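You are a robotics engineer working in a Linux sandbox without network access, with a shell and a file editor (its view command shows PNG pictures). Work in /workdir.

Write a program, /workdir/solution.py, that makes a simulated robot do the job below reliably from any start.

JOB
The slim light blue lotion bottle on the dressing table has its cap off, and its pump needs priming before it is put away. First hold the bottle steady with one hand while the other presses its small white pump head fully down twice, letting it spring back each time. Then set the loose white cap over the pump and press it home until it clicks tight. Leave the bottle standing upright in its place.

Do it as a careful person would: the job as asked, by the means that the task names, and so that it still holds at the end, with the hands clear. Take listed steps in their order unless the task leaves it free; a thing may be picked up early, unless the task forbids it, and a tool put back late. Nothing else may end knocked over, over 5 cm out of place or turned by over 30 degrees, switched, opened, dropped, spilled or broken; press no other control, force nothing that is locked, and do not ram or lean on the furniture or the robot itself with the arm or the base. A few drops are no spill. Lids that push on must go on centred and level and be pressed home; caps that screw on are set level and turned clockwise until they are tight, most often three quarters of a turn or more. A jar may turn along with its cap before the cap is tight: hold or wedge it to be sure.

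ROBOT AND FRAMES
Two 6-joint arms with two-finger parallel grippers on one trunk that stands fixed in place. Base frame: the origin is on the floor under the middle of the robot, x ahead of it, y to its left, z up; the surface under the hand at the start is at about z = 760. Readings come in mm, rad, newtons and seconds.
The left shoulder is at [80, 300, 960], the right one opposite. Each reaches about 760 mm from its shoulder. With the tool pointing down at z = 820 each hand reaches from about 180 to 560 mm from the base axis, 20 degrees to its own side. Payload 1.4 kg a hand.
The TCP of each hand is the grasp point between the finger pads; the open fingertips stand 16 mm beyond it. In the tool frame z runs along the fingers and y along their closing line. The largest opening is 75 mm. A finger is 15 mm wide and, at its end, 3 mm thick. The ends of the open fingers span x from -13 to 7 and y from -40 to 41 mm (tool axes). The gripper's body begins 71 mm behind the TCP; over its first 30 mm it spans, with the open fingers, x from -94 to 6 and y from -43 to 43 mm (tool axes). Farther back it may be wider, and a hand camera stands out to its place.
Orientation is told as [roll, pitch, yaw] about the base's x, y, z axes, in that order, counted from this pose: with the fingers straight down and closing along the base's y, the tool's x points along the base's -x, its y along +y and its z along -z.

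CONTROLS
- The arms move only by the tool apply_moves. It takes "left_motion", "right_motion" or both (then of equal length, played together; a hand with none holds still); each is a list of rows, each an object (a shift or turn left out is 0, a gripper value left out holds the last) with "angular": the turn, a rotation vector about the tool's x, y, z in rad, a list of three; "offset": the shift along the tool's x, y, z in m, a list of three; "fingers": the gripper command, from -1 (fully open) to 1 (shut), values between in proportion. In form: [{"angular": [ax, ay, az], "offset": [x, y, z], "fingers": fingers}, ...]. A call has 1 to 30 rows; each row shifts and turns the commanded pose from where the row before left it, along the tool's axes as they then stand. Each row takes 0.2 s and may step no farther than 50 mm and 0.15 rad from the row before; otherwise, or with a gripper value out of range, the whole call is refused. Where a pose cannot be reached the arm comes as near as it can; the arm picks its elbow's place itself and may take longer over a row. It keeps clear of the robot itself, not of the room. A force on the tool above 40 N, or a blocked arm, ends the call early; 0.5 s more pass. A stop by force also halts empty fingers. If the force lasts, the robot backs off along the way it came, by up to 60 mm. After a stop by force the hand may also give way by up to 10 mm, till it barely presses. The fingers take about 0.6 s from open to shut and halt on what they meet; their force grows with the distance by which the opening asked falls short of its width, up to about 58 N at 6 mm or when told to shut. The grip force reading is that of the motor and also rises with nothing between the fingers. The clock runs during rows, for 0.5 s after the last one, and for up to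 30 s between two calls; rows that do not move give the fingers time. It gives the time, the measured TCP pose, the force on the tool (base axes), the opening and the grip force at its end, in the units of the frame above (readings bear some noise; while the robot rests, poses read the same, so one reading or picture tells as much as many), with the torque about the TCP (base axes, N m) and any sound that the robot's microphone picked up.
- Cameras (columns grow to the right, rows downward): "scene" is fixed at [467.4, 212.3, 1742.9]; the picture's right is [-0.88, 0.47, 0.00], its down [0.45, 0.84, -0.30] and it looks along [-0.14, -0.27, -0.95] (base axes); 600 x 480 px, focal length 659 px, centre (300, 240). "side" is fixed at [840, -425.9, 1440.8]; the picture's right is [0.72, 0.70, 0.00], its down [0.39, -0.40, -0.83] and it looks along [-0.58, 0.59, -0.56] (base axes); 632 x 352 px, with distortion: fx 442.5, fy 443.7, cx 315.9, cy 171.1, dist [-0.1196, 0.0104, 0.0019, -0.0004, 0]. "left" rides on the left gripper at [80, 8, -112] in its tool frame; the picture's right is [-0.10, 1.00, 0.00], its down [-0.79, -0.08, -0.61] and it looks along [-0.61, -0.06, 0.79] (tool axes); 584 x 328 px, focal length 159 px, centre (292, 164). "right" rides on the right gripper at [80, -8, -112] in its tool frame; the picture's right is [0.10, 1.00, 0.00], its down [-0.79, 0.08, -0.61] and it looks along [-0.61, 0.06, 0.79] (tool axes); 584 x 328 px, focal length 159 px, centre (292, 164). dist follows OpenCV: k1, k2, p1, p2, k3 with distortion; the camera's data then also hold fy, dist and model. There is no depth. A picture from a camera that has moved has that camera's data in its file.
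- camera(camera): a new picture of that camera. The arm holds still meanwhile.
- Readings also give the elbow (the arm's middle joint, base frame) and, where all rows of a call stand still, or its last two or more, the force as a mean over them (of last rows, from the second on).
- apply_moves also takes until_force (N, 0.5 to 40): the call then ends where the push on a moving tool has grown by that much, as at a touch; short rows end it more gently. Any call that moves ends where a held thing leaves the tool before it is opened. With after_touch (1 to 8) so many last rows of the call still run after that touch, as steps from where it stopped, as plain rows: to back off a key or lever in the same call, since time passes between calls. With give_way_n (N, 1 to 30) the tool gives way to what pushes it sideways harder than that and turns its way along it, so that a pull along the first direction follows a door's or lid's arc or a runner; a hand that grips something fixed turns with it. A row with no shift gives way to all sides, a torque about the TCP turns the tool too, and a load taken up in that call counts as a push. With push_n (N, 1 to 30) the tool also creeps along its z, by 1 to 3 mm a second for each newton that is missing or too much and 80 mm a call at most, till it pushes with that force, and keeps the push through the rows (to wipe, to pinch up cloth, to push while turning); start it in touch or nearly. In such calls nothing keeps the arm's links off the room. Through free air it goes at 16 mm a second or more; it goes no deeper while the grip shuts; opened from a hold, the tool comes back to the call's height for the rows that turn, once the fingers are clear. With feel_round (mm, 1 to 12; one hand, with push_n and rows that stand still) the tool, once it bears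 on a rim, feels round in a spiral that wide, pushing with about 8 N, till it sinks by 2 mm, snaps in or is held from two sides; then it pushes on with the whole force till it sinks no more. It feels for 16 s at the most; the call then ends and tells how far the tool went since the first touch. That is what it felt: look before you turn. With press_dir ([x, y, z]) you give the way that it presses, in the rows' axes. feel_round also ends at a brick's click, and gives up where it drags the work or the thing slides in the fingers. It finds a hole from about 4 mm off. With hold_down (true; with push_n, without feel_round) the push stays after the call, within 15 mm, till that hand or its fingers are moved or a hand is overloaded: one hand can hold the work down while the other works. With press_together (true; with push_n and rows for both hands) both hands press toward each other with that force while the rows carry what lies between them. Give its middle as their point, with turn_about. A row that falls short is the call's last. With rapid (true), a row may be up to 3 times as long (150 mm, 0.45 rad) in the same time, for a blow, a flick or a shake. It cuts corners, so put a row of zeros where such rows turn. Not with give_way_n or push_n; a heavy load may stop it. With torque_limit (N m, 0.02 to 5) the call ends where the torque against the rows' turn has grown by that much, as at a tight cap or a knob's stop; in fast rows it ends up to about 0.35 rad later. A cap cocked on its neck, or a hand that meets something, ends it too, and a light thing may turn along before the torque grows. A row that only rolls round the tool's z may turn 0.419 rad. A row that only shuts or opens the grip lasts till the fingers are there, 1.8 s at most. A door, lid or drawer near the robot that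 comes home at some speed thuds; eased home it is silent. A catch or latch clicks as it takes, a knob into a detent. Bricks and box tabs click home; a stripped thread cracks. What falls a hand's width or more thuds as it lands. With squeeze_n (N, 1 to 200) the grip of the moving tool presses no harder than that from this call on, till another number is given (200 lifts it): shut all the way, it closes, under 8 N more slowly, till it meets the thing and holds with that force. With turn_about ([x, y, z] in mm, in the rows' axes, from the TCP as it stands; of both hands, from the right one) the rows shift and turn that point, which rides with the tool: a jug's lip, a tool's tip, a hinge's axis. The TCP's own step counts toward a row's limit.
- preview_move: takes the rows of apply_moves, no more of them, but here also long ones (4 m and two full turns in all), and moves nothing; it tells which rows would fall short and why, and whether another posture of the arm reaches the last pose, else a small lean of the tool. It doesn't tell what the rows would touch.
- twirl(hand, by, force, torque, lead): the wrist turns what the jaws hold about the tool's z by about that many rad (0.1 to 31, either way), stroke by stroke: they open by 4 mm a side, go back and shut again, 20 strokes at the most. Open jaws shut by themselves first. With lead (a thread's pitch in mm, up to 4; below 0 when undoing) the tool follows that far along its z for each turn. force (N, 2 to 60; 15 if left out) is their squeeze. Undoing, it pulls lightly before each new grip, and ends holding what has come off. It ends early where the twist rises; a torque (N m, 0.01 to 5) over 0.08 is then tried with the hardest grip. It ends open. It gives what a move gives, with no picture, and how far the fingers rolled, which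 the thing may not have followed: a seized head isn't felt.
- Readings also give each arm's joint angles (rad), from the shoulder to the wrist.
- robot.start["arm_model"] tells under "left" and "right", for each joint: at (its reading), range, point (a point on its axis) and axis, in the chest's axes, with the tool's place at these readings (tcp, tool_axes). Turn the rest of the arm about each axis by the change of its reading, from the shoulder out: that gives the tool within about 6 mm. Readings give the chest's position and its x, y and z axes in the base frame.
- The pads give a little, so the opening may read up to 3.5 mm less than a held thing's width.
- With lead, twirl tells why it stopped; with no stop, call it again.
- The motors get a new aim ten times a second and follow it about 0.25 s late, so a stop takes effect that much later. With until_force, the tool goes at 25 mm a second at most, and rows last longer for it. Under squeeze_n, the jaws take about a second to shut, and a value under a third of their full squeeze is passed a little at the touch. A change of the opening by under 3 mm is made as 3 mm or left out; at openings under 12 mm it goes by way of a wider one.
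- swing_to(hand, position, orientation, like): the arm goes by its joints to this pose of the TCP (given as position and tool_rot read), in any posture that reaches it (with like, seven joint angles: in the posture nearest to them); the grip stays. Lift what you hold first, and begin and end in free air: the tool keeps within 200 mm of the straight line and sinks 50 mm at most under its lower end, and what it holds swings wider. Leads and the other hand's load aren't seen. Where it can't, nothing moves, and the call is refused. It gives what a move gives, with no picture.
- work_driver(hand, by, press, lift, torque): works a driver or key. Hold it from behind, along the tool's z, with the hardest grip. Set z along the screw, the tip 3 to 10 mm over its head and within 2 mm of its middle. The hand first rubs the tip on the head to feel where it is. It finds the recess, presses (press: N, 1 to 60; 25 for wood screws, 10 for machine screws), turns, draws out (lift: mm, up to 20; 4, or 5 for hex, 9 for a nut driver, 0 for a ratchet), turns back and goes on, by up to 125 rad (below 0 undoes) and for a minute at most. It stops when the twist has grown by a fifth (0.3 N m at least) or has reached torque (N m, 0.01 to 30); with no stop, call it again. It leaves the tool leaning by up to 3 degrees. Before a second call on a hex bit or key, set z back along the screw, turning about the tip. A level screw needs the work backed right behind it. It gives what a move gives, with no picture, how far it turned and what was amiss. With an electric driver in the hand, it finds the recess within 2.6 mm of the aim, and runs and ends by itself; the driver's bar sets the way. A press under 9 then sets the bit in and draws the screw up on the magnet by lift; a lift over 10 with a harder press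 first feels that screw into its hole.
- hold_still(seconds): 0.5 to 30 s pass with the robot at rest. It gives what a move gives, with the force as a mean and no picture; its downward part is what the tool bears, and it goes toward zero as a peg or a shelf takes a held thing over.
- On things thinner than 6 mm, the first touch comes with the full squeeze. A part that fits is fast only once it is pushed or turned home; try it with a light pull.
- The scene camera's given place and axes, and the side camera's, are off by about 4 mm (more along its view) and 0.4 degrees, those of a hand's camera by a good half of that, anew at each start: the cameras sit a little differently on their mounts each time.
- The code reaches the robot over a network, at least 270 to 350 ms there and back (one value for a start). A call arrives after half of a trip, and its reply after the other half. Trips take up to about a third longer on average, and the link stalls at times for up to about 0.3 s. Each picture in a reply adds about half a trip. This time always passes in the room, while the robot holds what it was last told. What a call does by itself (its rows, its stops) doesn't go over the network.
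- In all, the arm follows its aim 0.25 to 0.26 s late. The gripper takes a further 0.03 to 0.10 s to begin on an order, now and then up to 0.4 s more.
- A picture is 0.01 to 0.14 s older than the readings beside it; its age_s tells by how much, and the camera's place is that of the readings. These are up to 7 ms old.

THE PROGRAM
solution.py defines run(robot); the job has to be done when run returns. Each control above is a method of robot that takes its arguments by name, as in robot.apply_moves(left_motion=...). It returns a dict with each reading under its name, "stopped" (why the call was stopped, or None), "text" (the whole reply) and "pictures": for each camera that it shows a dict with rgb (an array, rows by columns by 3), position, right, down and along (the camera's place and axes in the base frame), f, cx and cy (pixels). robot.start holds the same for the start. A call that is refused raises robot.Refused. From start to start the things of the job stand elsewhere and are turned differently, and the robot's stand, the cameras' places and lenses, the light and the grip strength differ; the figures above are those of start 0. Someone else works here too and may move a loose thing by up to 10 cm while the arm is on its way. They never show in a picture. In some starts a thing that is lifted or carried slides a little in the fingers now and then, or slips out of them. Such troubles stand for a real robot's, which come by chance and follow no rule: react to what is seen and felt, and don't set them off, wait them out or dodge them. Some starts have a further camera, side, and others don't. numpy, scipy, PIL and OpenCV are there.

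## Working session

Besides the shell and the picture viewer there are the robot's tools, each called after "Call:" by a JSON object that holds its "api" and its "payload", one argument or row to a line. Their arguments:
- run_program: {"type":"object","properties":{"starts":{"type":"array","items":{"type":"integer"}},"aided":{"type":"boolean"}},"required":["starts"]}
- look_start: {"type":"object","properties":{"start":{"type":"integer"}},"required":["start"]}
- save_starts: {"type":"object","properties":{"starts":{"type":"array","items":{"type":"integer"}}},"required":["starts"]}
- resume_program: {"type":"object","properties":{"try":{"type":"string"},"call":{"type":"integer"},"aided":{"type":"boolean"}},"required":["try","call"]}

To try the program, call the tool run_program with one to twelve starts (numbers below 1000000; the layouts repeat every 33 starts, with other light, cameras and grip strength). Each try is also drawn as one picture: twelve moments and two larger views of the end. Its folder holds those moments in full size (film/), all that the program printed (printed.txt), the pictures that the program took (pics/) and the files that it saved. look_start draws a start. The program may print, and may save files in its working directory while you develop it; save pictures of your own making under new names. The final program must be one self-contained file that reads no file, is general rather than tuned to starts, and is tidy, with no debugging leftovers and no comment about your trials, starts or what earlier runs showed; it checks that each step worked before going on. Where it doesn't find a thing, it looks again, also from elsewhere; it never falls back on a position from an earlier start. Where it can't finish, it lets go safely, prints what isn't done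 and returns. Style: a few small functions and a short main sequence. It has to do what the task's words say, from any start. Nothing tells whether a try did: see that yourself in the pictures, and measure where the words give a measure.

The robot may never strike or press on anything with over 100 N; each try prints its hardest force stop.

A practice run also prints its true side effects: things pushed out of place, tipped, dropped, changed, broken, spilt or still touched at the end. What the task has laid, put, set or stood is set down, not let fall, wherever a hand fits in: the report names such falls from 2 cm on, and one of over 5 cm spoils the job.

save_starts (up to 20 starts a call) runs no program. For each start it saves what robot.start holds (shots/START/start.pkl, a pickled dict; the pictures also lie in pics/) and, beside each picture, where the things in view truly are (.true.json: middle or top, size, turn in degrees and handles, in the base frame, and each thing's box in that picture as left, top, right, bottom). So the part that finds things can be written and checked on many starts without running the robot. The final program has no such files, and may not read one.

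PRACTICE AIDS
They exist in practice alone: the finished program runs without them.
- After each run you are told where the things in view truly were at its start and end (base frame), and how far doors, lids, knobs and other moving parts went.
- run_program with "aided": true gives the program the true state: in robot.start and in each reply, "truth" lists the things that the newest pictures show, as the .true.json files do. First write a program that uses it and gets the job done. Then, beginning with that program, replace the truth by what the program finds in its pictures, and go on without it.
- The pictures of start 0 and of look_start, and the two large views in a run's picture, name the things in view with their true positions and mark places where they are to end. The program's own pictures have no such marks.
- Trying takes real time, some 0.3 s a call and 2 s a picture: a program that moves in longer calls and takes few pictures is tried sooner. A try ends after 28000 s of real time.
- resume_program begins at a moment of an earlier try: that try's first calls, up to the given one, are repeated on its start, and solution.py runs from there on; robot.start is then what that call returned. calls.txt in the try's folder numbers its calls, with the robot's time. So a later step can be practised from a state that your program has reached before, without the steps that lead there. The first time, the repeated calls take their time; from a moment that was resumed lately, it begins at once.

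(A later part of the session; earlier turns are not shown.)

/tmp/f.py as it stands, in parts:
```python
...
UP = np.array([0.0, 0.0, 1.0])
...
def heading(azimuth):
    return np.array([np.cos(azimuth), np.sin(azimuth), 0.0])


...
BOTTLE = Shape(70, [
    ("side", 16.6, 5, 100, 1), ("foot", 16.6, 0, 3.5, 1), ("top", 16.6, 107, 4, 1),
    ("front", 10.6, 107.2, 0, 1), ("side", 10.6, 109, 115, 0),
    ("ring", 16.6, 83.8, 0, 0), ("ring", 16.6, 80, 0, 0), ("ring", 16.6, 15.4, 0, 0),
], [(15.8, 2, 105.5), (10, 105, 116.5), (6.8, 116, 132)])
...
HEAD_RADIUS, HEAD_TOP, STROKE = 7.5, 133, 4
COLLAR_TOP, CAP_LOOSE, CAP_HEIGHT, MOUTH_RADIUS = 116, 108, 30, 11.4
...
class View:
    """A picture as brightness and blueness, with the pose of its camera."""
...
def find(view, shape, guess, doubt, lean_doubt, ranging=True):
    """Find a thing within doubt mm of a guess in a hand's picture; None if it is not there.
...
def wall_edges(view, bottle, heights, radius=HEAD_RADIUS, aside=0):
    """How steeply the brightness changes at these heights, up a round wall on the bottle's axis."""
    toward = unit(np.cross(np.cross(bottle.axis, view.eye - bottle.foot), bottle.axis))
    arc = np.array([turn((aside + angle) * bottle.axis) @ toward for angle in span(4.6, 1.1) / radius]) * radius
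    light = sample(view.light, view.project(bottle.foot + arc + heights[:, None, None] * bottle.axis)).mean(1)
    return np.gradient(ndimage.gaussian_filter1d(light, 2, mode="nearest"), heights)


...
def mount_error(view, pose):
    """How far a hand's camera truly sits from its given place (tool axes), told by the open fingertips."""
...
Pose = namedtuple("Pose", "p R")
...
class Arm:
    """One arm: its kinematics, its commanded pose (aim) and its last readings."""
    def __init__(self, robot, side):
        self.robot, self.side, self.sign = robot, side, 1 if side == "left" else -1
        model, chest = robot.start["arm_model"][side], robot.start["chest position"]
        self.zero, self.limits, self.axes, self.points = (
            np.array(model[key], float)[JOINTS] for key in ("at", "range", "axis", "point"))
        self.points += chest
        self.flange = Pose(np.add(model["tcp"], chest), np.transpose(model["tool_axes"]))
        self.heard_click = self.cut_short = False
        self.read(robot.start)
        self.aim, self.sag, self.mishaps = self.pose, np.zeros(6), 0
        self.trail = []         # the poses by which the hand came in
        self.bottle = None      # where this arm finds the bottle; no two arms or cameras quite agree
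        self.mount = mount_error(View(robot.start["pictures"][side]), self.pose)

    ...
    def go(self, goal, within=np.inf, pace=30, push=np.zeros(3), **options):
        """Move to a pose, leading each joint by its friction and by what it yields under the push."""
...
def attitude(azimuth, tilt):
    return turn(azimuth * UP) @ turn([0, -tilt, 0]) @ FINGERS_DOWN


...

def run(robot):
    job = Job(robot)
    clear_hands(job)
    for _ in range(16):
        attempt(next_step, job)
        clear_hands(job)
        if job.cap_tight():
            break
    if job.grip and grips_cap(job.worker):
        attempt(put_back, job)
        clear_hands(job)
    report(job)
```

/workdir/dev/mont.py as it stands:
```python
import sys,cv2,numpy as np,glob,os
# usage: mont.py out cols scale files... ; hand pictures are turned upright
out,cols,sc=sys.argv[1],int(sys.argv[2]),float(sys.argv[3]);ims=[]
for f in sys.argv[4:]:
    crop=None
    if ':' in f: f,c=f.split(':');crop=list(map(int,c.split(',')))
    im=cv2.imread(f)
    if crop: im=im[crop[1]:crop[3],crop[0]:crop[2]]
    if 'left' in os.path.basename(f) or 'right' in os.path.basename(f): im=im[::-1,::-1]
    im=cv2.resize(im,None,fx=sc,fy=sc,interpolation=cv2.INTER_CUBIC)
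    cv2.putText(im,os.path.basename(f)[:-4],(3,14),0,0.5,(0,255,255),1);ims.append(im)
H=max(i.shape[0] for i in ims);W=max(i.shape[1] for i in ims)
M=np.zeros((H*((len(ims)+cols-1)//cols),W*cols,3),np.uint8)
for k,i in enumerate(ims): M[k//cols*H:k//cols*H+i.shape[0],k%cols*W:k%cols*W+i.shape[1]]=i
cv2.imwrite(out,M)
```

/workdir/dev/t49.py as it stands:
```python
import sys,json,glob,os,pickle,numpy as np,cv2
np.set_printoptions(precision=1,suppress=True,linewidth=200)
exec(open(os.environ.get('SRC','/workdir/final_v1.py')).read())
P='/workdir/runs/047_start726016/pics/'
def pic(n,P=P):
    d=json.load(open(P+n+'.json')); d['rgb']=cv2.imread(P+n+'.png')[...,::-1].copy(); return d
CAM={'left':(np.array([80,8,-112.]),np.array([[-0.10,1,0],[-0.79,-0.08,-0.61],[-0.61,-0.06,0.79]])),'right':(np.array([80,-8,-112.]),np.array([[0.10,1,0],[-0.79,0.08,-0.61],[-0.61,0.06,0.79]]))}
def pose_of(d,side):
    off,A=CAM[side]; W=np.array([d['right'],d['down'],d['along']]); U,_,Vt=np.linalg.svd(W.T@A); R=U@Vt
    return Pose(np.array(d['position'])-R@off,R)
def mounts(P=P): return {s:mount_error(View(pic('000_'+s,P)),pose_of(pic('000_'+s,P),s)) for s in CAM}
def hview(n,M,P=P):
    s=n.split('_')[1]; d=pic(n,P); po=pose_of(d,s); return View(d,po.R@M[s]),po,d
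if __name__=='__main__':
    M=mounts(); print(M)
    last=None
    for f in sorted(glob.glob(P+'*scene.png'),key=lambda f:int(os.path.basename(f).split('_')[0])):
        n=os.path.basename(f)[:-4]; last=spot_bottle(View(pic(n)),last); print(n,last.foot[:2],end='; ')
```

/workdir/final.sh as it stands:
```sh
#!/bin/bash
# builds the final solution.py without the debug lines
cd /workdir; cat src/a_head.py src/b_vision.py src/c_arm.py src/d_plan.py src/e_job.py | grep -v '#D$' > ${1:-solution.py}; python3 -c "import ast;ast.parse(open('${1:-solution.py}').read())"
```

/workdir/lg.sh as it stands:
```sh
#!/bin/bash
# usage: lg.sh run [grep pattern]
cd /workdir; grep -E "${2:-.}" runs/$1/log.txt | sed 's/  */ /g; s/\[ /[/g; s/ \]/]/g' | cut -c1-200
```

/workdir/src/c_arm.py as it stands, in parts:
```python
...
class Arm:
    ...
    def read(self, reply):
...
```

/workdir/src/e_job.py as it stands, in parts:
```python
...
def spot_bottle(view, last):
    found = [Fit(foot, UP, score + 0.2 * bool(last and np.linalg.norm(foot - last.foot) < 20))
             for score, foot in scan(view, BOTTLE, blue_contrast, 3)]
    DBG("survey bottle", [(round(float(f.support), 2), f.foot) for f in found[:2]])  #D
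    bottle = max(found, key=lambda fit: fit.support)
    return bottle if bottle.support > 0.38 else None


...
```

Call:
{"api": "run_program", "payload": {
  "starts": [726016,213,203,217,222,726024],
  "aided": true
}}

```text
start 726016: the program ran to its end; ended at 305 s after 188 calls; force stops 0; side effects: none; picture: runs/050_start726016/film.png
truly, at the start (base frame, mm): face lotion bottle middle [546.0, 88.0, 818.0], turned -160.0 degrees; face lotion bottle pump middle [546.0, 88.0, 886.0], slid to -0.0 (shut 0.0, open 4.0); face lotion bottle cap middle [490.0, 100.0, 775.0], turned -90.0 degrees; expired clay mask jar lid middle [690.0, 240.0, 798.0], turned -90.0 degrees; honey cream jar lid middle [675.0, 415.0, 797.0], turned -75.0 degrees; expired clay mask jar middle [690.0, 240.0, 781.0], turned -90.0 degrees; honey cream jar middle [675.0, 415.0, 780.0], turned -75.0 degrees; aloe cream jar lid middle [710.0, 330.0, 803.0], turned -15.0 degrees; lip balm stick cap middle [690.0, 160.0, 816.0], turned -90.0 degrees; aloe cream jar middle [710.0, 330.0, 782.0], turned -15.0 degrees; lip balm stick middle [690.0, 160.0, 792.0], turned -90.0 degrees; enzyme mask jar lid middle [752.0, 294.0, 783.0], turned 5.0 degrees; lip balm stick cap middle [710.0, 110.0, 816.0], turned -70.0 degrees; give-away box middle [750.0, -270.0, 805.0], turned -92.0 degrees; enzyme mask jar middle [752.0, 294.0, 773.0], turned 5.0 degrees; lip balm stick middle [710.0, 110.0, 792.0], turned -70.0 degrees
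truly, at the end (base frame, mm): face lotion bottle middle [545.0, 93.0, 818.0], turned -158.0 degrees; face lotion bottle pump middle [545.0, 93.0, 886.0], slid to -0.0 (shut 0.0, open 4.0); face lotion bottle cap middle [545.0, 93.0, 882.0], turned -105.0 degrees; honey cream jar lid middle [675.0, 415.0, 797.0], turned -75.0 degrees; honey cream jar middle [675.0, 415.0, 780.0], turned -75.0 degrees; expired clay mask jar lid middle [690.0, 240.0, 798.0], turned -90.0 degrees; aloe cream jar lid middle [710.0, 330.0, 803.0], turned -15.0 degrees; expired clay mask jar middle [690.0, 240.0, 781.0], turned -90.0 degrees; aloe cream jar middle [710.0, 330.0, 782.0], turned -15.0 degrees; lip balm stick cap middle [690.0, 160.0, 816.0], turned -90.0 degrees; sleep cream jar lid middle [710.0, 495.0, 797.0], turned -132.0 degrees; lip balm stick middle [690.0, 160.0, 792.0], turned -90.0 degrees; day cream jar lid middle [685.0, 575.0, 798.0], turned -40.0 degrees; enzyme mask jar lid middle [752.0, 294.0, 783.0], turned 5.0 degrees; enzyme mask jar middle [752.0, 294.0, 773.0], turned 5.0 degrees; give-away box middle [750.0, -270.0, 805.0], turned -92.0 degrees
truly, parts that move: face lotion bottle pump slides from 0 (shut) to 4 (open) mm: -0 at the start, -0 to 4 on the way, -0 at the end
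The pump is primed and the cap is on tight.

start 213: the program ran to its end; ended at 508 s after 290 calls; force stops 0; side effects: none; picture: runs/050_start213/film.png
truly, at the start (base frame, mm): face lotion bottle middle [422.0, -18.0, 818.0], turned -160.0 degrees; face lotion bottle pump middle [422.0, -18.0, 886.0], slid to -0.0 (shut 0.0, open 4.0); honey cream jar lid middle [625.0, 365.0, 797.0], turned -75.0 degrees; honey cream jar middle [625.0, 365.0, 780.0], turned -75.0 degrees; face lotion bottle cap middle [440.0, 50.0, 775.0], turned -90.0 degrees; aloe cream jar lid middle [660.0, 280.0, 803.0], turned -15.0 degrees; expired clay mask jar lid middle [640.0, 190.0, 798.0], turned -90.0 degrees; aloe cream jar middle [660.0, 280.0, 782.0], turned -15.0 degrees; expired clay mask jar middle [640.0, 190.0, 781.0], turned -90.0 degrees; shea butter jar lid middle [678.0, 339.0, 795.0], turned -16.0 degrees; shea butter jar middle [678.0, 339.0, 779.0], turned -16.0 degrees; sleep cream jar lid middle [660.0, 445.0, 797.0], turned -132.0 degrees; lip balm stick cap middle [640.0, 110.0, 816.0], turned -90.0 degrees; give-away box middle [700.0, -320.0, 805.0], turned -92.0 degrees; lip balm stick middle [640.0, 110.0, 792.0], turned -90.0 degrees; enzyme mask jar lid middle [702.0, 244.0, 783.0], turned 5.0 degrees
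truly, at the end (base frame, mm): face lotion bottle middle [416.0, -21.0, 818.0], turned -162.0 degrees; face lotion bottle pump middle [416.0, -21.0, 886.0], slid to -0.0 (shut 0.0, open 4.0); honey cream jar lid middle [625.0, 365.0, 797.0], turned -75.0 degrees; honey cream jar middle [625.0, 365.0, 780.0], turned -75.0 degrees; aloe cream jar lid middle [660.0, 280.0, 803.0], turned -15.0 degrees; face lotion bottle cap middle [416.0, -21.0, 882.0], turned -46.0 degrees; sleep cream jar lid middle [660.0, 445.0, 797.0], turned -132.0 degrees; aloe cream jar middle [660.0, 280.0, 782.0], turned -15.0 degrees; expired clay mask jar lid middle [640.0, 190.0, 798.0], turned -90.0 degrees; day cream jar lid middle [635.0, 525.0, 798.0], turned -40.0 degrees; expired clay mask jar middle [640.0, 190.0, 781.0], turned -90.0 degrees; day cream jar middle [635.0, 525.0, 781.0], turned -40.0 degrees; give-away box middle [700.0, -320.0, 805.0], turned -92.0 degrees; eye patches carton middle [718.0, 404.0, 819.0], turned -53.0 degrees; lip balm stick cap middle [640.0, 110.0, 816.0], turned -90.0 degrees; hand cream tube middle [710.0, 493.0, 824.0], turned 25.0 degrees
truly, parts that move: face lotion bottle pump slides from 0 (shut) to 4 (open) mm: -0 at the start, -0 to 4 on the way, -0 at the end
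Trouble: the cap did not click
Trouble: the cap is not on the bottle
Trouble: the cap did not click
Trouble: the cap is not on the bottle
The pump is primed and the cap is on tight.

start 203: the program ran to its end; ended at 321 s after 200 calls; force stops 0; side effects: none; picture: runs/050_start203/film.png
truly, at the start (base frame, mm): face lotion bottle middle [591.0, 119.0, 818.0], turned 135.0 degrees; face lotion bottle pump middle [591.0, 119.0, 886.0], slid to -0.0 (shut 0.0, open 4.0); face lotion bottle cap middle [540.0, 100.0, 775.0], turned -90.0 degrees; expired clay mask jar lid middle [740.0, 240.0, 798.0], turned -90.0 degrees; honey cream jar lid middle [725.0, 415.0, 797.0], turned -75.0 degrees; expired clay mask jar middle [740.0, 240.0, 781.0], turned -90.0 degrees; honey cream jar middle [725.0, 415.0, 780.0], turned -75.0 degrees; aloe cream jar lid middle [760.0, 330.0, 803.0], turned -15.0 degrees; lip balm stick cap middle [740.0, 160.0, 816.0], turned -90.0 degrees; aloe cream jar middle [760.0, 330.0, 782.0], turned -15.0 degrees; lip balm stick middle [740.0, 160.0, 792.0], turned -90.0 degrees; shea butter jar lid middle [778.0, 389.0, 795.0], turned -16.0 degrees; shea butter jar middle [778.0, 389.0, 779.0], turned -16.0 degrees; lip balm stick cap middle [760.0, 110.0, 816.0], turned -70.0 degrees; give-away box middle [800.0, -270.0, 805.0], turned -92.0 degrees; enzyme mask jar lid middle [802.0, 294.0, 783.0], turned 5.0 degrees
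truly, at the end (base frame, mm): face lotion bottle middle [599.0, 120.0, 818.0], turned 135.0 degrees; face lotion bottle pump middle [599.0, 120.0, 886.0], slid to -0.0 (shut 0.0, open 4.0); face lotion bottle cap middle [599.0, 120.0, 882.0], turned -129.0 degrees; honey cream jar lid middle [725.0, 415.0, 797.0], turned -75.0 degrees; honey cream jar middle [725.0, 415.0, 780.0], turned -75.0 degrees; expired clay mask jar lid middle [740.0, 240.0, 798.0], turned -90.0 degrees; aloe cream jar lid middle [760.0, 330.0, 803.0], turned -15.0 degrees; retinol cream jar lid middle [457.0, 729.0, 794.0], turned 0.0 degrees; expired clay mask jar middle [740.0, 240.0, 781.0], turned -90.0 degrees; aloe cream jar middle [760.0, 330.0, 782.0], turned -15.0 degrees; lip balm stick cap middle [740.0, 160.0, 816.0], turned -90.0 degrees; lip scrub jar lid middle [392.0, 747.0, 775.0], turned 111.0 degrees; shea butter jar lid middle [778.0, 389.0, 795.0], turned -16.0 degrees; slotted basket middle [365.0, 736.0, 755.0], turned -90.0 degrees; lip scrub jar middle [396.0, 745.0, 763.0], turned 111.0 degrees; sleep cream jar lid middle [760.0, 495.0, 797.0], turned -132.0 degrees
truly, parts that move: face lotion bottle pump slides from 0 (shut) to 4 (open) mm: -0 at the start, -0 to 4 on the way, -0 at the end
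The pump is primed and the cap is on tight.

start 217: the program ran to its end; ended at 318 s after 195 calls; force stops 0; side effects: none; picture: runs/050_start217/film.png
truly, at the start (base frame, mm): face lotion bottle middle [564.0, 46.0, 818.0], turned -69.0 degrees; face lotion bottle pump middle [564.0, 46.0, 886.0], slid to -0.0 (shut 0.0, open 4.0); face lotion bottle cap middle [490.0, 50.0, 775.0], turned -90.0 degrees; honey cream jar lid middle [675.0, 365.0, 797.0], turned -75.0 degrees; honey cream jar middle [675.0, 365.0, 780.0], turned -75.0 degrees; aloe cream jar lid middle [710.0, 280.0, 803.0], turned -15.0 degrees; expired clay mask jar lid middle [690.0, 190.0, 798.0], turned -90.0 degrees; aloe cream jar middle [710.0, 280.0, 782.0], turned -15.0 degrees; expired clay mask jar middle [690.0, 190.0, 781.0], turned -90.0 degrees; shea butter jar lid middle [728.0, 339.0, 795.0], turned -16.0 degrees; shea butter jar middle [728.0, 339.0, 779.0], turned -16.0 degrees; sleep cream jar lid middle [710.0, 445.0, 797.0], turned -132.0 degrees; lip balm stick cap middle [690.0, 110.0, 816.0], turned -90.0 degrees; sleep cream jar middle [710.0, 445.0, 781.0], turned -132.0 degrees; lip balm stick middle [690.0, 110.0, 792.0], turned -90.0 degrees; give-away box middle [750.0, -320.0, 805.0], turned -92.0 degrees
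truly, at the end (base frame, mm): face lotion bottle middle [560.0, 51.0, 818.0], turned -69.0 degrees; face lotion bottle pump middle [560.0, 51.0, 886.0], slid to -0.0 (shut 0.0, open 4.0); honey cream jar lid middle [675.0, 365.0, 797.0], turned -75.0 degrees; honey cream jar middle [675.0, 365.0, 780.0], turned -75.0 degrees; face lotion bottle cap middle [560.0, 51.0, 882.0], turned -102.0 degrees; retinol cream jar lid middle [407.0, 679.0, 794.0], turned 0.0 degrees; aloe cream jar lid middle [710.0, 280.0, 803.0], turned -15.0 degrees; sleep cream jar lid middle [710.0, 445.0, 797.0], turned -132.0 degrees; expired clay mask jar lid middle [690.0, 190.0, 798.0], turned -90.0 degrees; aloe cream jar middle [710.0, 280.0, 782.0], turned -15.0 degrees; shea butter jar lid middle [728.0, 339.0, 795.0], turned -16.0 degrees; day cream jar lid middle [685.0, 525.0, 798.0], turned -40.0 degrees; sleep cream jar middle [710.0, 445.0, 781.0], turned -132.0 degrees; expired clay mask jar middle [690.0, 190.0, 781.0], turned -90.0 degrees; shea butter jar middle [728.0, 339.0, 779.0], turned -16.0 degrees; day cream jar middle [685.0, 525.0, 781.0], turned -40.0 degrees
truly, parts that move: face lotion bottle pump slides from 0 (shut) to 4 (open) mm: -0 at the start, -0 to 4 on the way, -0 at the end
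The pump is primed and the cap is on tight.

start 222: the program ran to its end; ended at 288 s after 173 calls; force stops 0; side effects: none; picture: runs/050_start222/film.png
truly, at the start (base frame, mm): face lotion bottle middle [503.0, -9.0, 818.0], turned -28.0 degrees; face lotion bottle pump middle [503.0, -9.0, 886.0], slid to -0.0 (shut 0.0, open 4.0); face lotion bottle cap middle [540.0, 50.0, 775.0], turned -90.0 degrees; honey cream jar lid middle [725.0, 365.0, 797.0], turned -75.0 degrees; honey cream jar middle [725.0, 365.0, 780.0], turned -75.0 degrees; expired clay mask jar lid middle [740.0, 190.0, 798.0], turned -90.0 degrees; aloe cream jar lid middle [760.0, 280.0, 803.0], turned -15.0 degrees; expired clay mask jar middle [740.0, 190.0, 781.0], turned -90.0 degrees; aloe cream jar middle [760.0, 280.0, 782.0], turned -15.0 degrees; shea butter jar lid middle [778.0, 339.0, 795.0], turned -16.0 degrees; retinol cream jar lid middle [457.0, 679.0, 794.0], turned 0.0 degrees; shea butter jar middle [778.0, 339.0, 779.0], turned -16.0 degrees; lip balm stick cap middle [740.0, 110.0, 816.0], turned -90.0 degrees; retinol cream jar middle [457.0, 679.0, 779.0], turned 0.0 degrees; sleep cream jar lid middle [760.0, 445.0, 797.0], turned -132.0 degrees; lip balm stick middle [740.0, 110.0, 792.0], turned -90.0 degrees
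truly, at the end (base frame, mm): face lotion bottle middle [504.0, -20.0, 818.0], turned -28.0 degrees; face lotion bottle pump middle [504.0, -20.0, 886.0], slid to -0.0 (shut 0.0, open 4.0); face lotion bottle cap middle [504.0, -20.0, 882.0], turned -43.0 degrees; retinol cream jar lid middle [457.0, 679.0, 794.0], turned 0.0 degrees; retinol cream jar middle [457.0, 679.0, 779.0], turned 0.0 degrees; honey cream jar lid middle [725.0, 365.0, 797.0], turned -75.0 degrees; lip balm tin lid middle [414.0, 681.0, 746.0], turned -90.0 degrees; slotted basket middle [365.0, 686.0, 755.0], turned -90.0 degrees; honey cream jar middle [725.0, 365.0, 780.0], turned -75.0 degrees; eye balm jar lid middle [458.0, 691.0, 753.0], turned -90.0 degrees; lip mask jar lid middle [512.0, 689.0, 764.0], turned -90.0 degrees; eye cream jar lid middle [549.0, 671.0, 756.0], turned -90.0 degrees; renewing serum bottle dropper middle [422.0, 748.0, 786.0], turned -90.0 degrees; aloe cream jar lid middle [760.0, 280.0, 803.0], turned -15.0 degrees; sleep cream jar lid middle [760.0, 445.0, 797.0], turned -132.0 degrees; essence bottle cap middle [465.0, 751.0, 809.0], turned -90.0 degrees
truly, parts that move: face lotion bottle pump slides from 0 (shut) to 4 (open) mm: -0 at the start, -0 to 4 on the way, -0 at the end
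The pump is primed and the cap is on tight.

start 726024: the program ran to its end; ended at 313 s after 182 calls; force stops 0; side effects: none; picture: runs/050_start726024/film.png
truly, at the start (base frame, mm): face lotion bottle middle [503.0, -9.0, 818.0], turned -28.0 degrees; face lotion bottle pump middle [503.0, -9.0, 886.0], slid to -0.0 (shut 0.0, open 4.0); face lotion bottle cap middle [540.0, 50.0, 775.0], turned -90.0 degrees; honey cream jar lid middle [725.0, 365.0, 797.0], turned -75.0 degrees; honey cream jar middle [725.0, 365.0, 780.0], turned -75.0 degrees; expired clay mask jar lid middle [740.0, 190.0, 798.0], turned -90.0 degrees; aloe cream jar lid middle [760.0, 280.0, 803.0], turned -15.0 degrees; expired clay mask jar middle [740.0, 190.0, 781.0], turned -90.0 degrees; aloe cream jar middle [760.0, 280.0, 782.0], turned -15.0 degrees; shea butter jar lid middle [778.0, 339.0, 795.0], turned -16.0 degrees; lip balm stick cap middle [740.0, 110.0, 816.0], turned -90.0 degrees; retinol cream jar lid middle [457.0, 679.0, 794.0], turned 0.0 degrees; shea butter jar middle [778.0, 339.0, 779.0], turned -16.0 degrees; sleep cream jar lid middle [760.0, 445.0, 797.0], turned -132.0 degrees; lip balm stick middle [740.0, 110.0, 792.0], turned -90.0 degrees; sleep cream jar middle [760.0, 445.0, 781.0], turned -132.0 degrees
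truly, at the end (base frame, mm): face lotion bottle middle [505.0, -16.0, 818.0], turned -28.0 degrees; face lotion bottle pump middle [505.0, -16.0, 886.0], slid to -0.0 (shut 0.0, open 4.0); face lotion bottle cap middle [505.0, -16.0, 882.0], turned -39.0 degrees; honey cream jar lid middle [725.0, 365.0, 797.0], turned -75.0 degrees; honey cream jar middle [725.0, 365.0, 780.0], turned -75.0 degrees; aloe cream jar lid middle [760.0, 280.0, 803.0], turned -15.0 degrees; renewing serum bottle dropper middle [422.0, 748.0, 786.0], turned -90.0 degrees; sleep cream jar lid middle [760.0, 445.0, 797.0], turned -132.0 degrees; day cream jar lid middle [735.0, 525.0, 798.0], turned -40.0 degrees; expired clay mask jar lid middle [740.0, 190.0, 798.0], turned -90.0 degrees; essence bottle cap middle [465.0, 751.0, 809.0], turned -90.0 degrees; aloe cream jar middle [760.0, 280.0, 782.0], turned -15.0 degrees; shea butter jar lid middle [778.0, 339.0, 795.0], turned -16.0 degrees; day cream jar middle [735.0, 525.0, 781.0], turned -40.0 degrees; expired clay mask jar middle [740.0, 190.0, 781.0], turned -90.0 degrees
truly, parts that move: face lotion bottle pump slides from 0 (shut) to 4 (open) mm: -0 at the start, -0 to 4 on the way, -0 at the end
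The pump is primed and the cap is on tight.
```

```bash
cd /workdir && python3 dev/sum.py 050
```

```text
203: || hold right [60 -60 36] aim(0,-1)2 11N/2.5 22N-27N/4.0 S129.5; 13N/3.2 22N-29N/4.0 S129.25; || pick left [20 50] 24 || cap [-20 50 60] dr1,0,-1 al9 sk2 h1,0,0,0,0 -0.1 108.6 (1,108) e2 T 1,0,108.5 Bt 0.0,0.0; || hold right [55 -65 42] bare0.02 aim(-4,-1)4 MOVED[8,1,0] snap 12N || END 2 True d8 z882] tilt 0
213: || hold left [-60 60 26] aim(-0,0)0 13N/2.8 20N-30N/4.0 S128.5; 12N/2.7 19N-30N/4.0 S128.25; || pick left [-90 42] 25 || cap [-40 42 50] dr-0,0,0 al5 sk3 h2,4,-1,0,2 -0.2 109.2 (2,108) e4 T 1,1,108.5 Bt 0.8,-0.1; || hold left [-60 60 26] bare0.02 aim(-2,-2)3 12N 21N 30N 33N !!the cap did not click!! || hold right [60 -60 26] bare0.09 !!the cap is not on the bottle!! || hold left [-60 60 26] bare0.02 aim(-1,-2)1 13N 20N 30N 34N !!the cap did not click!! || hold right [60 -60 26] bare0.1 !!the cap is not on the bottle!! || hold left [-60 60 26] bare0.03 aim(-1,-2)3 12N snap 21N REST left 6.9 || END 2 True d7 z882] tilt 0
217: || hold right [65 -55 34] aim(2,-5)2 10N/2.8 20N-27N/4.0 S128.75; 11N/2.4 20N-28N/4.0 S128.5; || pick left [-20 42] 25 || cap [-30 42 60] dr4,-1,-2 al8 sk2 h2,4,2,2,2 -0.2 109.4 (0,109) e2 T 1,0,108.5 Bt 0.8,-0.2; REST left 8.1 || hold right [70 -50 32] bare0.02 aim(1,-4)1 snap 14N REST left 6.8 || END 2 True d6 z882] tilt 0
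222: || hold left [-60 60 26] aim(-0,0)2 13N/3.0 20N-28N/4.0 S129.25; 12N/2.9 21N-28N/4.0 MOVED[-6,-7,0] S129.5; || pick left [-90 46] 27 || cap [-40 44 50] dr-3,1,1 MOVED[8,-2,0] al5 sk2 h-0,-0,-0,-1,-0 -0.1 108.0 (1,108) e2 T 0,0,109.5 Bt 0.0,0.0; REST right 8.8 || hold left [-60 60 26] bare0.05 aim(0,2)3 snap 14N REST right 9.5 REST left 6.1 || END 2 True d11 z882] tilt 0
726016: || hold right [75 -45 26] aim(0,1)1 13N/3.2 19N-31N/4.0 S129.25; 12N/3.1 21N-29N/4.0 S127.0; || pick left [-10 50] 26 || cap [-20 51 70] dr8,0,-3 al8 sk0 h1,4,-2,4,1 -0.6 109.6 (-1,110) e2 T 0,0,107.5 Bt 0.0,0.0; REST left 6.0 || hold right [70 -50 26] bare0.03 aim(6,-9)7 aim(2,0)3 snap 12N || END 2 True d5 z882] tilt 0
726024: || hold left [-60 60 26] aim(0,0)3 12N/3.1 21N-30N/4.0 S128.75; 12N/3.4 20N-31N/4.0 S129.0; || pick left [-90 50] 29 || cap [-40 50 50] dr-2,2,2 al6 sk2 h0,1,-3,0,-1 0.3 108.6 (1,108) e2 T 0,0,108.5 Bt 0.0,0.0; REST right 6.6 || hold left [-60 60 26] bare0.04 aim(-0,0)2 12N snap 23N || END 2 True d7 z882] tilt 0
```

```bash
cd /workdir && for d in runs/050*; do grep REST $d/log.txt | awk '{printf "%s%s ", substr($2,1,1), $3}'; echo; done; ./lg.sh 050_start213 'PUSH|SHIFT|AIM|CROSS|TROUBLE|TEXT' | tail -27 | sed 's/ | P \[[^]]*\] now -\?0.0//'
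```

```text
l1.8 r2.0 l2.4 r1.9 l3.6 r3.2 l3.0 r2.1 
l2.2 r1.1 r1.5 l3.8 l2.5 r4.4 r2.9 l2.6 r2.2 r3.5 l3.7 r2.1 r3.8 l6.9 
l1.8 r1.7 l2.4 r3.0 l8.1 r3.0 l6.8 r4.0 
l1.7 r1.5 r3.9 l4.5 l3.0 r8.8 r9.5 l6.1 
l2.2 r1.7 l2.8 r3.1 l6.0 r3.1 l4.3 r4.0 
l1.2 r2.4 r3.4 l3.2 l3.4 r6.6 r4.3 l2.3 
CROSS [-0.3 0.3 -0.2] 0.96
CROSS [0. 0. 0.] 1.19
CROSS [-0.4 0.3 -0.2] 0.81
CROSS [1.1 2.2 -2.1] 1.2
AIM [0.5 2.8 150.1]
SHIFT [-1.5 -1.9 0.3]
PUSH 14 57 [-0.9 0.5 12.3] B [419, -19, 818] tilt 1 | C [417, -21, 883] tilt 8
PUSH 26 97 [0.4 -0.3 20.7] B [419, -19, 818] tilt 1 | C [417, -21, 883] tilt 8
PUSH 38 140 [1.7 1.4 30.3] B [418, -19, 818] tilt 1 | C [417, -21, 883] tilt 8
PUSH 41 150 [0.4 0.2 33.2] B [418, -19, 818] tilt 1 | C [417, -21, 883] tilt 8
TROUBLE the cap did not click
TROUBLE the cap is not on the bottle
CROSS [0.6 1.1 -1.8] 1.03
AIM [0.2 0.9 150.8]
SHIFT [-0.9 -1.3 0.1]
PUSH 14 58 [0.6 -0.1 12.6] B [418, -19, 818] tilt 1 | C [416, -21, 883] tilt 7
PUSH 26 96 [-1.9 -0.5 20.3] B [418, -19, 818] tilt 1 | C [416, -21, 883] tilt 7
PUSH 38 139 [0.7 0.7 29.7] B [418, -19, 818] tilt 1 | C [416, -21, 883] tilt 7
PUSH 41 152 [1.3 3. 34.] B [418, -19, 818] tilt 1 | C [416, -21, 883] tilt 7
TROUBLE the cap did not click
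TROUBLE the cap is not on the bottle
CROSS [0.6 1.1 -1.8] 1.11
AIM [2.2 1.2 151.2]
SHIFT [-0.5 -0.8 0.3]
PUSH 14 59 [-0.5 0.5 12.1] B [417, -20, 818] tilt 0 | C [415, -21, 883] tilt 7
 TEXT ['heard: snap']
PUSH 26 103 [-0.2 0.5 21.] B [417, -20, 818] tilt 0 | C [416, -21, 882] tilt 2
```

```bash
cd /workdir && cat > dev/t53.py <<'E'
# the bare-pump measure on the holding hand's second picture, in the first (bare) and last (capped) round
exec(open('/workdir/dev/t49.py').read().split("if __name__")[0])
from multiprocessing import Pool
def one(d):
    P=d+'/pics/'; M=mounts(P); out=[]
    names=[os.path.basename(f)[:-4] for f in sorted(glob.glob(P+'*.png'),key=lambda f:int(os.path.basename(f).split('_')[0]))]
    sc=[i for i,n in enumerate(names) if 'scene' in n and not n.startswith('000')]
    for i in (sc[0],sc[-2]):
        b=spot_bottle(View(pic(names[i],P)),None)
        for n,doubt in zip(names[i+1:i+3],(40,20)):
            v,po,_=hview(n,M,P); b=b and find(v,BOTTLE,b,doubt,0.015+doubt/900)
        if not b: out.append(np.nan); continue
        h=np.arange(COLLAR_TOP-2,HEAD_TOP-5,0.25); e=wall_edges(v,b,h); out.append(np.abs(e).max())
    return out
if __name__=='__main__':
    D=sorted(sum((glob.glob('/workdir/runs/'+p+'*') for p in ('040','041','045','047','050')),[]))
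    R=np.array(Pool(4).map(one,D)); np.set_printoptions(precision=2)
    print('bare',np.sort(R[:,0])); print('capped',np.sort(R[:,1]))
E
python3 dev/t53.py
```

```text
multiprocessing.pool.RemoteTraceback: 
"""
Traceback (most recent call last):
  File "/workdir/dev/t53.py", line 11, in one
    v,po,_=hview(n,M,P); b=b and find(v,BOTTLE,b,doubt,0.015+doubt/900)
           ~~~~~^^^^^^^
  File "<string>", line 13, in hview
  File "<string>", line 9, in pose_of
KeyError: 'scene'
"""

The above exception was the direct cause of the following exception:

Traceback (most recent call last):
  File "/workdir/dev/t53.py", line 17, in <module>
    R=np.array(Pool(4).map(one,D)); np.set_printoptions(precision=2)
               ~~~~~~~~~~~^^^^^^^
KeyError: 'scene'
```

```bash
cd /workdir && sed -i "s/        b=spot_bottle(View(pic(names\[i\],P)),None)/        b=spot_bottle(View(pic(names[i],P)),None) if 'scene' not in names[i+1]+names[i+2] else None/; s/        for n,doubt in zip(names\[i+1:i+3\],(40,20)):/        for n,doubt in zip(names[i+1:i+3] if b else [],(40,20)):/" dev/t53.py && python3 dev/t53.py; cat > dev/t54.py <<'E'
import glob,re,sys,numpy as np
for d in sorted(sum((glob.glob('/workdir/runs/'+p+'*') for p in sys.argv[1:]),[])):
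    try: L=[re.sub(r' +',' ',l).replace('[ ','[') for l in open(d+'/log.txt')]
    except FileNotFoundError: continue
    o=[];on=False
    for l in L:
        if l.startswith('PLAN hold'): az=np.radians(float(l.split('[')[1].split()[1])); on=False
        if l.startswith('BARE'): on=True; o.append('|')
        if on and 'snap' in l: o.append('*')
        m=re.search(r'\S+ (\S+)\] B \[(\d+), (-?\d+), \d+\].*C \[(\d+), (-?\d+), (\d+)\] tilt (\d+)',l)
        if on and l.startswith('PUSH') and m:
            F,bx,by,cx,cy,cz,t=map(float,m.groups()); e=np.array([cx-bx,cy-by]); h=np.array([np.cos(az),np.sin(az)])
            o.append(f"{F:.0f}N t{t:.0f}({e@h:.0f},{e@[-h[1],h[0]]:.0f})".replace('-0','0'))
    if any('N' in x for x in o): print(d.split('_start')[-1],*o,end=' ;; ')
E
python3 dev/t54.py 030 031 032 033 034 035 036 038 039 048 050
```

```text
101 | * 15N t1(0,0) ;; 102 | * 15N t0(0,0) ;; 107 | 14N t0(0,0) * 23N t0(0,0) ;; 108 | 14N t4(-1,-1) * 22N t1(0,0) ;; 109 | * 10N t0(0,0) ;; 111 | 13N t1(0,0) * 21N t0(0,0) ;; 101 | 13N t3(-2,1) * 20N t2(-1,1) ;; 102 | 13N t5(-1,0) * 22N t2(-1,1) ;; 107 | 13N t0(-1,1) * 22N t0(0,0) ;; 111 | * 14N t0(0,0) ;; 112 | * 12N t1(-1,0) ;; 114 | * 14N t1(0,0) ;; 107 | * 13N t0(0,0) ;; 116 | * 13N t0(0,0) ;; 117 | 12N t7(-1,0) 21N t6(-1,0) 32N t6(-1,0) 32N t6(-1,0) | 14N t4(0,0) * 24N t1(0,0) ;; 119 | * 14N t1(-1,-1) ;; 121 | 13N t4(-1,1) * 21N t1(0,0) ;; 123 | 11N t2(-1,0) * 22N t1(0,0) ;; 101 | * 16N t2(-2,1) ;; 107 | 12N t4(-1,1) * 21N t1(0,0) ;; 111 | * 14N t0(0,0) ;; 124 | 13N t1(0,0) * 22N t0(0,0) ;; 125 | 15N t0(1,1) * 22N t0(0,0) ;; 126 | 12N t4(-1,-1) * 22N t1(0,-1) ;; 201 | 13N t4(-1,-1) * 22N t1(0,0) ;; 203 | * 14N t0(0,0) ;; 207 | 12N t4(-1,-1) * 19N t1(-1,-1) ;; 210 | * 12N t0(-1,0) ;; 211 | 14N t6(-1,-1) * 20N t0(0,0) ;;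 124 | * 13N t2(0,0) ;; 201 | * 13N t1(-1,1) ;; 203 | * 11N t0(0,0) ;; 207 | * 13N t0(0,0) ;; 210 | * 12N t0(0,0) ;; 211 | 11N t4(-1,1) * 22N t0(0,0) ;; 726016 | * 14N t0(0,0) ;; 203 | * 12N t0(0,0) ;; 213 | 12N t8(-3,1) 21N t8(-3,1) 30N t8(-2,0) 33N t8(-2,0) | | 13N t7(-3,1) 20N t7(-3,1) 30N t7(-3,1) | | 12N t7(-2,1) * ;; 217 | * 14N t0(0,0) ;; 222 | * 14N t0(0,0) ;; 726016 | * 12N t0(-1,0) ;; 726024 | 12N t4(-1,0) * 23N t1(0,0) ;; multiprocessing.pool.RemoteTraceback: 
"""
Traceback (most recent call last):
  File "/workdir/dev/t53.py", line 9, in one
    b=spot_bottle(View(pic(names[i],P)),None) if 'scene' not in names[i+1]+names[i+2] else None
                                                                           ~~~~~^^^^^
IndexError: list index out of range
"""

The above exception was the direct cause of the following exception:

Traceback (most recent call last):
  File "/workdir/dev/t53.py", line 17, in <module>
    R=np.array(Pool(4).map(one,D)); np.set_printoptions(precision=2)
               ~~~~~~~~~~~^^^^^^^
IndexError: list index out of range
```

```bash
cd /workdir && sed -i "s/if 'scene' not in names\[i+1\]+names\[i+2\] else None/if 'scene' not in ''.join(names[i+1:i+3]) else None/" dev/t53.py && python3 dev/t53.py 2>&1 | tail -12; ./lg.sh 050_start213 'go right|PUSH|BARE' | sed 's/ | .*//; s/ w [0-9.]* / /; s/ B \[.*//' | awk '/BARE/{c++} c==1' | sed -n 10,17p; sed -n 150,185p runs/050_start213/calls.txt | awk '{printf "%s:%s%s ", $1,$2,substr($4,1,1)}'
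```

```text
bare [0.1  0.11 0.13 0.13 0.14 0.16 0.17 0.17 0.18 0.19 0.19 0.19 0.21 0.22 0.22 0.23 0.23 0.24 0.24 0.25 0.26 0.26 0.27 0.27 0.28 0.28 0.28 0.28 0.29 0.29 0.3  0.31 0.32 0.33 0.35 0.36 0.36 0.37 0.37
 0.38 0.39 0.41 0.43 0.46 0.47 0.47 0.51 0.52 0.56 0.62 0.69]
capped [0.02 0.02 0.02 0.02 0.02 0.02 0.02 0.02 0.02 0.03 0.03 0.03 0.03 0.03 0.03 0.03 0.03 0.03 0.03 0.03 0.03 0.03 0.04 0.04 0.04 0.04 0.04  nan  nan  nan  nan  nan  nan  nan  nan  nan  nan  nan  nan
  nan  nan  nan  nan  nan  nan  nan  nan  nan  nan  nan  nan]
go right [414.6 -18.5 930.4] err [0. -0.1 1.5] F [4.3 3.4 -0.3] t 267.0
go right [415. -18.4 921.4] err [-0.6 -0.1 -1.3] F [2.9 2.1 1.4] t 268.7
go right [415. -18.4 921.4] err [4.3 3.6 6.] F [-0.9 0.5 12.3] t 271.4
PUSH 14 57 [-0.9 0.5 12.3]
go right [415. -18.4 921.4] err [7.9 5.7 10.2] F [0.4 -0.3 20.7] t 273.7
PUSH 26 97 [0.4 -0.3 20.7]
go right [415. -18.4 921.4] err [8.8 7. 16.8] F [1.7 1.4 30.3] t 276.0
PUSH 38 140 [1.7 1.4 30.3]
150:248.8c 151:250.6a 152:251.7a 153:252.7a 154:253.8a 155:254.2c 156:255.8a 157:256.9a 158:258.0a 159:259.1a 160:259.4c 161:263.9a 162:264.2c 163:266.0a 164:267.0a 165:268.7a 166:271.4a 167:273.7a 168:276.0a 169:277.6a 170:281.1a 171:282.2a 172:283.8a 173:285.7a 174:288.4a 175:290.6a 176:291.7a 177:292.8a 178:294.2a 179:296.6a 180:299.6a 181:299.9c 182:304.9a 183:311.4a 184:314.1a 185:314.4c 
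```

```bash
cd /workdir && ./final.sh /tmp/f.py && python3 - <<'E'
s=open('/tmp/f.py').read()
s=s.replace('self.mount = mount_error(View(robot.start["pictures"][side]), self.pose)','self.mount = np.zeros(3)')
s=s[:s.index('def run(robot):')]+'''
def run(robot):
    arm = Arm(robot, "right"); az = np.radians(60); h = heading(az); l = heading(az + np.pi / 2)
    R = attitude(az, np.radians(26)); touch = np.array([415, -18.4, 921.4])
    def tell(tag):
        d = {t["name"]: t for t in robot.camera(camera="right")["truth"]}
        B, C = d["face lotion bottle"], d["face lotion bottle cap"]; e = np.subtract(C["centre"], B["centre"])
        print(tag, "F%.0f" % arm.force[2], "Bt", B["tilt"], "Ct", C["tilt"], "(%.0f,%.0f)" % (e @ h, e @ l), "z", C["centre"][2], "click" * arm.heard_click)
    def hover(a):
        arm.go(Pose(touch + a * h + 9 * UP, R), within=1.0, pace=8); arm.go(Pose(touch + a * h, R), pace=5)
    hover(0)
    for a in (0, 2, 4, 6, 8, 10):
        arm.go(Pose(touch + a * h, R), pace=10, push=-12 * UP, still=2); tell(f"drag {a}")
    for a in (0, 2, 4, 6):
        arm.go(Pose(touch + 10 * UP, R), pace=15); hover(a)
        arm.go(Pose(touch + a * h, R), pace=10, push=-12 * UP, still=2); tell(f"spot {a}")
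'''
open('solution.py','w').write(s)
E
```

```text
(no output)
```

Call:
{"api": "resume_program", "payload": {
  "try": "050_start213",
  "call": 164,
  "aided": true
}}

```text
start 213: the program ran to its end; ended at 328 s after 48 calls; force stops 0; side effects: pile face lotion is still touched; pile face lotion/cap is still touched; picture: runs/051_start213/film.png
truly, at the start (base frame, mm): face lotion bottle middle [422.0, -18.0, 818.0], turned -160.0 degrees; face lotion bottle pump middle [422.0, -18.0, 886.0], slid to -0.0 (shut 0.0, open 4.0); honey cream jar lid middle [625.0, 365.0, 797.0], turned -75.0 degrees; honey cream jar middle [625.0, 365.0, 780.0], turned -75.0 degrees; face lotion bottle cap middle [440.0, 50.0, 775.0], turned -90.0 degrees; aloe cream jar lid middle [660.0, 280.0, 803.0], turned -15.0 degrees; expired clay mask jar lid middle [640.0, 190.0, 798.0], turned -90.0 degrees; aloe cream jar middle [660.0, 280.0, 782.0], turned -15.0 degrees; expired clay mask jar middle [640.0, 190.0, 781.0], turned -90.0 degrees; shea butter jar lid middle [678.0, 339.0, 795.0], turned -16.0 degrees; shea butter jar middle [678.0, 339.0, 779.0], turned -16.0 degrees; sleep cream jar lid middle [660.0, 445.0, 797.0], turned -132.0 degrees; lip balm stick cap middle [640.0, 110.0, 816.0], turned -90.0 degrees; give-away box middle [700.0, -320.0, 805.0], turned -92.0 degrees; lip balm stick middle [640.0, 110.0, 792.0], turned -90.0 degrees; enzyme mask jar lid middle [702.0, 244.0, 783.0], turned 5.0 degrees
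truly, at the end (base frame, mm): face lotion bottle middle [419.0, -19.0, 818.0], turned -161.0 degrees; face lotion bottle pump middle [418.0, -19.0, 886.0], slid to -0.0 (shut 0.0, open 4.0); face lotion bottle cap middle [418.0, -20.0, 883.0], turned -38.0 degrees; lip balm stick cap middle [660.0, 60.0, 816.0], turned -70.0 degrees; lip balm stick cap middle [640.0, 110.0, 816.0], turned -90.0 degrees; lip balm stick middle [660.0, 60.0, 792.0], turned -70.0 degrees; lip balm stick middle [640.0, 110.0, 792.0], turned -90.0 degrees; square bin middle [690.0, -80.0, 787.0], turned -87.0 degrees; expired clay mask jar lid middle [640.0, 190.0, 798.0], turned -90.0 degrees; expired clay mask jar middle [640.0, 190.0, 781.0], turned -90.0 degrees; cooling gel jar lid middle [717.0, 57.0, 798.0], turned -22.0 degrees; cooling gel jar middle [717.0, 57.0, 780.0], turned -22.0 degrees; lip salve pot lid middle [705.0, 130.0, 777.0], turned -60.0 degrees; lip salve pot middle [705.0, 130.0, 769.0], turned -60.0 degrees; travel bottle cap middle [770.0, 70.0, 835.0], turned -90.0 degrees; travel bottle middle [770.0, 70.0, 797.0], turned -90.0 degrees
truly, parts that move: face lotion bottle pump slides from 0 (shut) to 4 (open) mm: -0 at the start, -0 to 4 on the way, -0 at the end
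drag 0 F9 Bt 1 Ct 8 (-3,1) z 883.0 
drag 2 F9 Bt 1 Ct 8 (-3,1) z 883.0 
drag 4 F10 Bt 1 Ct 8 (-3,1) z 883.0 
drag 6 F11 Bt 1 Ct 8 (-2,1) z 883.0 
drag 8 F11 Bt 0 Ct 7 (-1,0) z 883.0 
drag 10 F10 Bt 0 Ct 7 (-1,0) z 883.0 
spot 0 F12 Bt 0 Ct 8 (-2,1) z 883.0 
spot 2 F10 Bt 0 Ct 8 (-1,0) z 883.0 
spot 4 F12 Bt 0 Ct 7 (-1,0) z 883.0 
spot 6 F10 Bt 0 Ct 4 (-1,0) z 883.0
```

```bash
cd /workdir && python3 - <<'E'
s=open('solution.py').read()
s=s[:s.index('    hover(0)\n')].replace('camera="right"','camera="left"')+'''    tell("hover"); hover(0); tell("touch")
    arm.go(Pose(touch, R), pace=10, push=-14 * UP, still=2); tell("14")
    arm.go(Pose(touch, R), pace=10, push=-26 * UP, still=2); tell("26")
    arm.go(Pose(touch + 10 * UP, R), pace=15); hover(5); tell("touch 5")
    arm.go(Pose(touch + 5 * h, R), pace=10, push=-14 * UP, still=2); tell("14")
    arm.go(Pose(touch + 5 * h, R), pace=10, push=-26 * UP, still=2); tell("26")
'''
open('solution.py','w').write(s)
E
```

```text
(no output)
```

Call:
{"api": "resume_program", "payload": {
  "try": "050_start213",
  "call": 164,
  "aided": true
}}

```text
start 213: the program ran to its end; ended at 296 s after 22 calls; force stops 0; side effects: pile face lotion is still touched; pile face lotion/cap is still touched; picture: runs/052_start213/film.png
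truly, at the start (base frame, mm): face lotion bottle middle [422.0, -18.0, 818.0], turned -160.0 degrees; face lotion bottle pump middle [422.0, -18.0, 886.0], slid to -0.0 (shut 0.0, open 4.0); honey cream jar lid middle [625.0, 365.0, 797.0], turned -75.0 degrees; honey cream jar middle [625.0, 365.0, 780.0], turned -75.0 degrees; face lotion bottle cap middle [440.0, 50.0, 775.0], turned -90.0 degrees; aloe cream jar lid middle [660.0, 280.0, 803.0], turned -15.0 degrees; expired clay mask jar lid middle [640.0, 190.0, 798.0], turned -90.0 degrees; aloe cream jar middle [660.0, 280.0, 782.0], turned -15.0 degrees; expired clay mask jar middle [640.0, 190.0, 781.0], turned -90.0 degrees; shea butter jar lid middle [678.0, 339.0, 795.0], turned -16.0 degrees; shea butter jar middle [678.0, 339.0, 779.0], turned -16.0 degrees; sleep cream jar lid middle [660.0, 445.0, 797.0], turned -132.0 degrees; lip balm stick cap middle [640.0, 110.0, 816.0], turned -90.0 degrees; give-away box middle [700.0, -320.0, 805.0], turned -92.0 degrees; lip balm stick middle [640.0, 110.0, 792.0], turned -90.0 degrees; enzyme mask jar lid middle [702.0, 244.0, 783.0], turned 5.0 degrees
truly, at the end (base frame, mm): face lotion bottle middle [418.0, -19.0, 818.0], turned -161.0 degrees; face lotion bottle cap middle [418.0, -20.0, 882.0], turned -38.0 degrees; lip balm stick cap middle [660.0, 60.0, 816.0], turned -70.0 degrees; lip balm stick cap middle [640.0, 110.0, 816.0], turned -90.0 degrees; lip balm stick middle [660.0, 60.0, 792.0], turned -70.0 degrees; lip balm stick middle [640.0, 110.0, 792.0], turned -90.0 degrees; square bin middle [690.0, -80.0, 787.0], turned -87.0 degrees; expired clay mask jar lid middle [640.0, 190.0, 798.0], turned -90.0 degrees; expired clay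 mask jar middle [640.0, 190.0, 781.0], turned -90.0 degrees; cooling gel jar lid middle [717.0, 57.0, 798.0], turned -22.0 degrees; cooling gel jar middle [717.0, 57.0, 780.0], turned -22.0 degrees; lip salve pot lid middle [705.0, 130.0, 777.0], turned -60.0 degrees; lip salve pot middle [705.0, 130.0, 769.0], turned -60.0 degrees; travel bottle cap middle [770.0, 70.0, 835.0], turned -90.0 degrees; travel bottle middle [770.0, 70.0, 797.0], turned -90.0 degrees; aloe cream jar lid middle [660.0, 280.0, 803.0], turned -15.0 degrees
truly, parts that move: face lotion bottle pump slides from 0 (shut) to 4 (open) mm: -0 at the start, -0 to -0 on the way, -0 at the end
hover F2 Bt 1 Ct 1 (-1,1) z 883.0 
touch F1 Bt 1 Ct 1 (-1,1) z 883.0 
14 F14 Bt 1 Ct 8 (-3,1) z 883.0 
26 F21 Bt 1 Ct 8 (-3,1) z 883.0 
touch 5 F3 Bt 1 Ct 1 (-1,1) z 883.0 
14 F13 Bt 1 Ct 1 (-1,0) z 882.0 click
26 F21 Bt 1 Ct 1 (-1,-1) z 882.0 click
```

```bash
cd /workdir && cp final_v1.py solution.py; P=runs/052_start213/pics; python3 dev/mont.py /tmp/m1.png 4 3 $(ls $P/*left.png | sort -V | tail -7 | sed 's/$/:240,140,340,240/')
```

```text
(no output)
```

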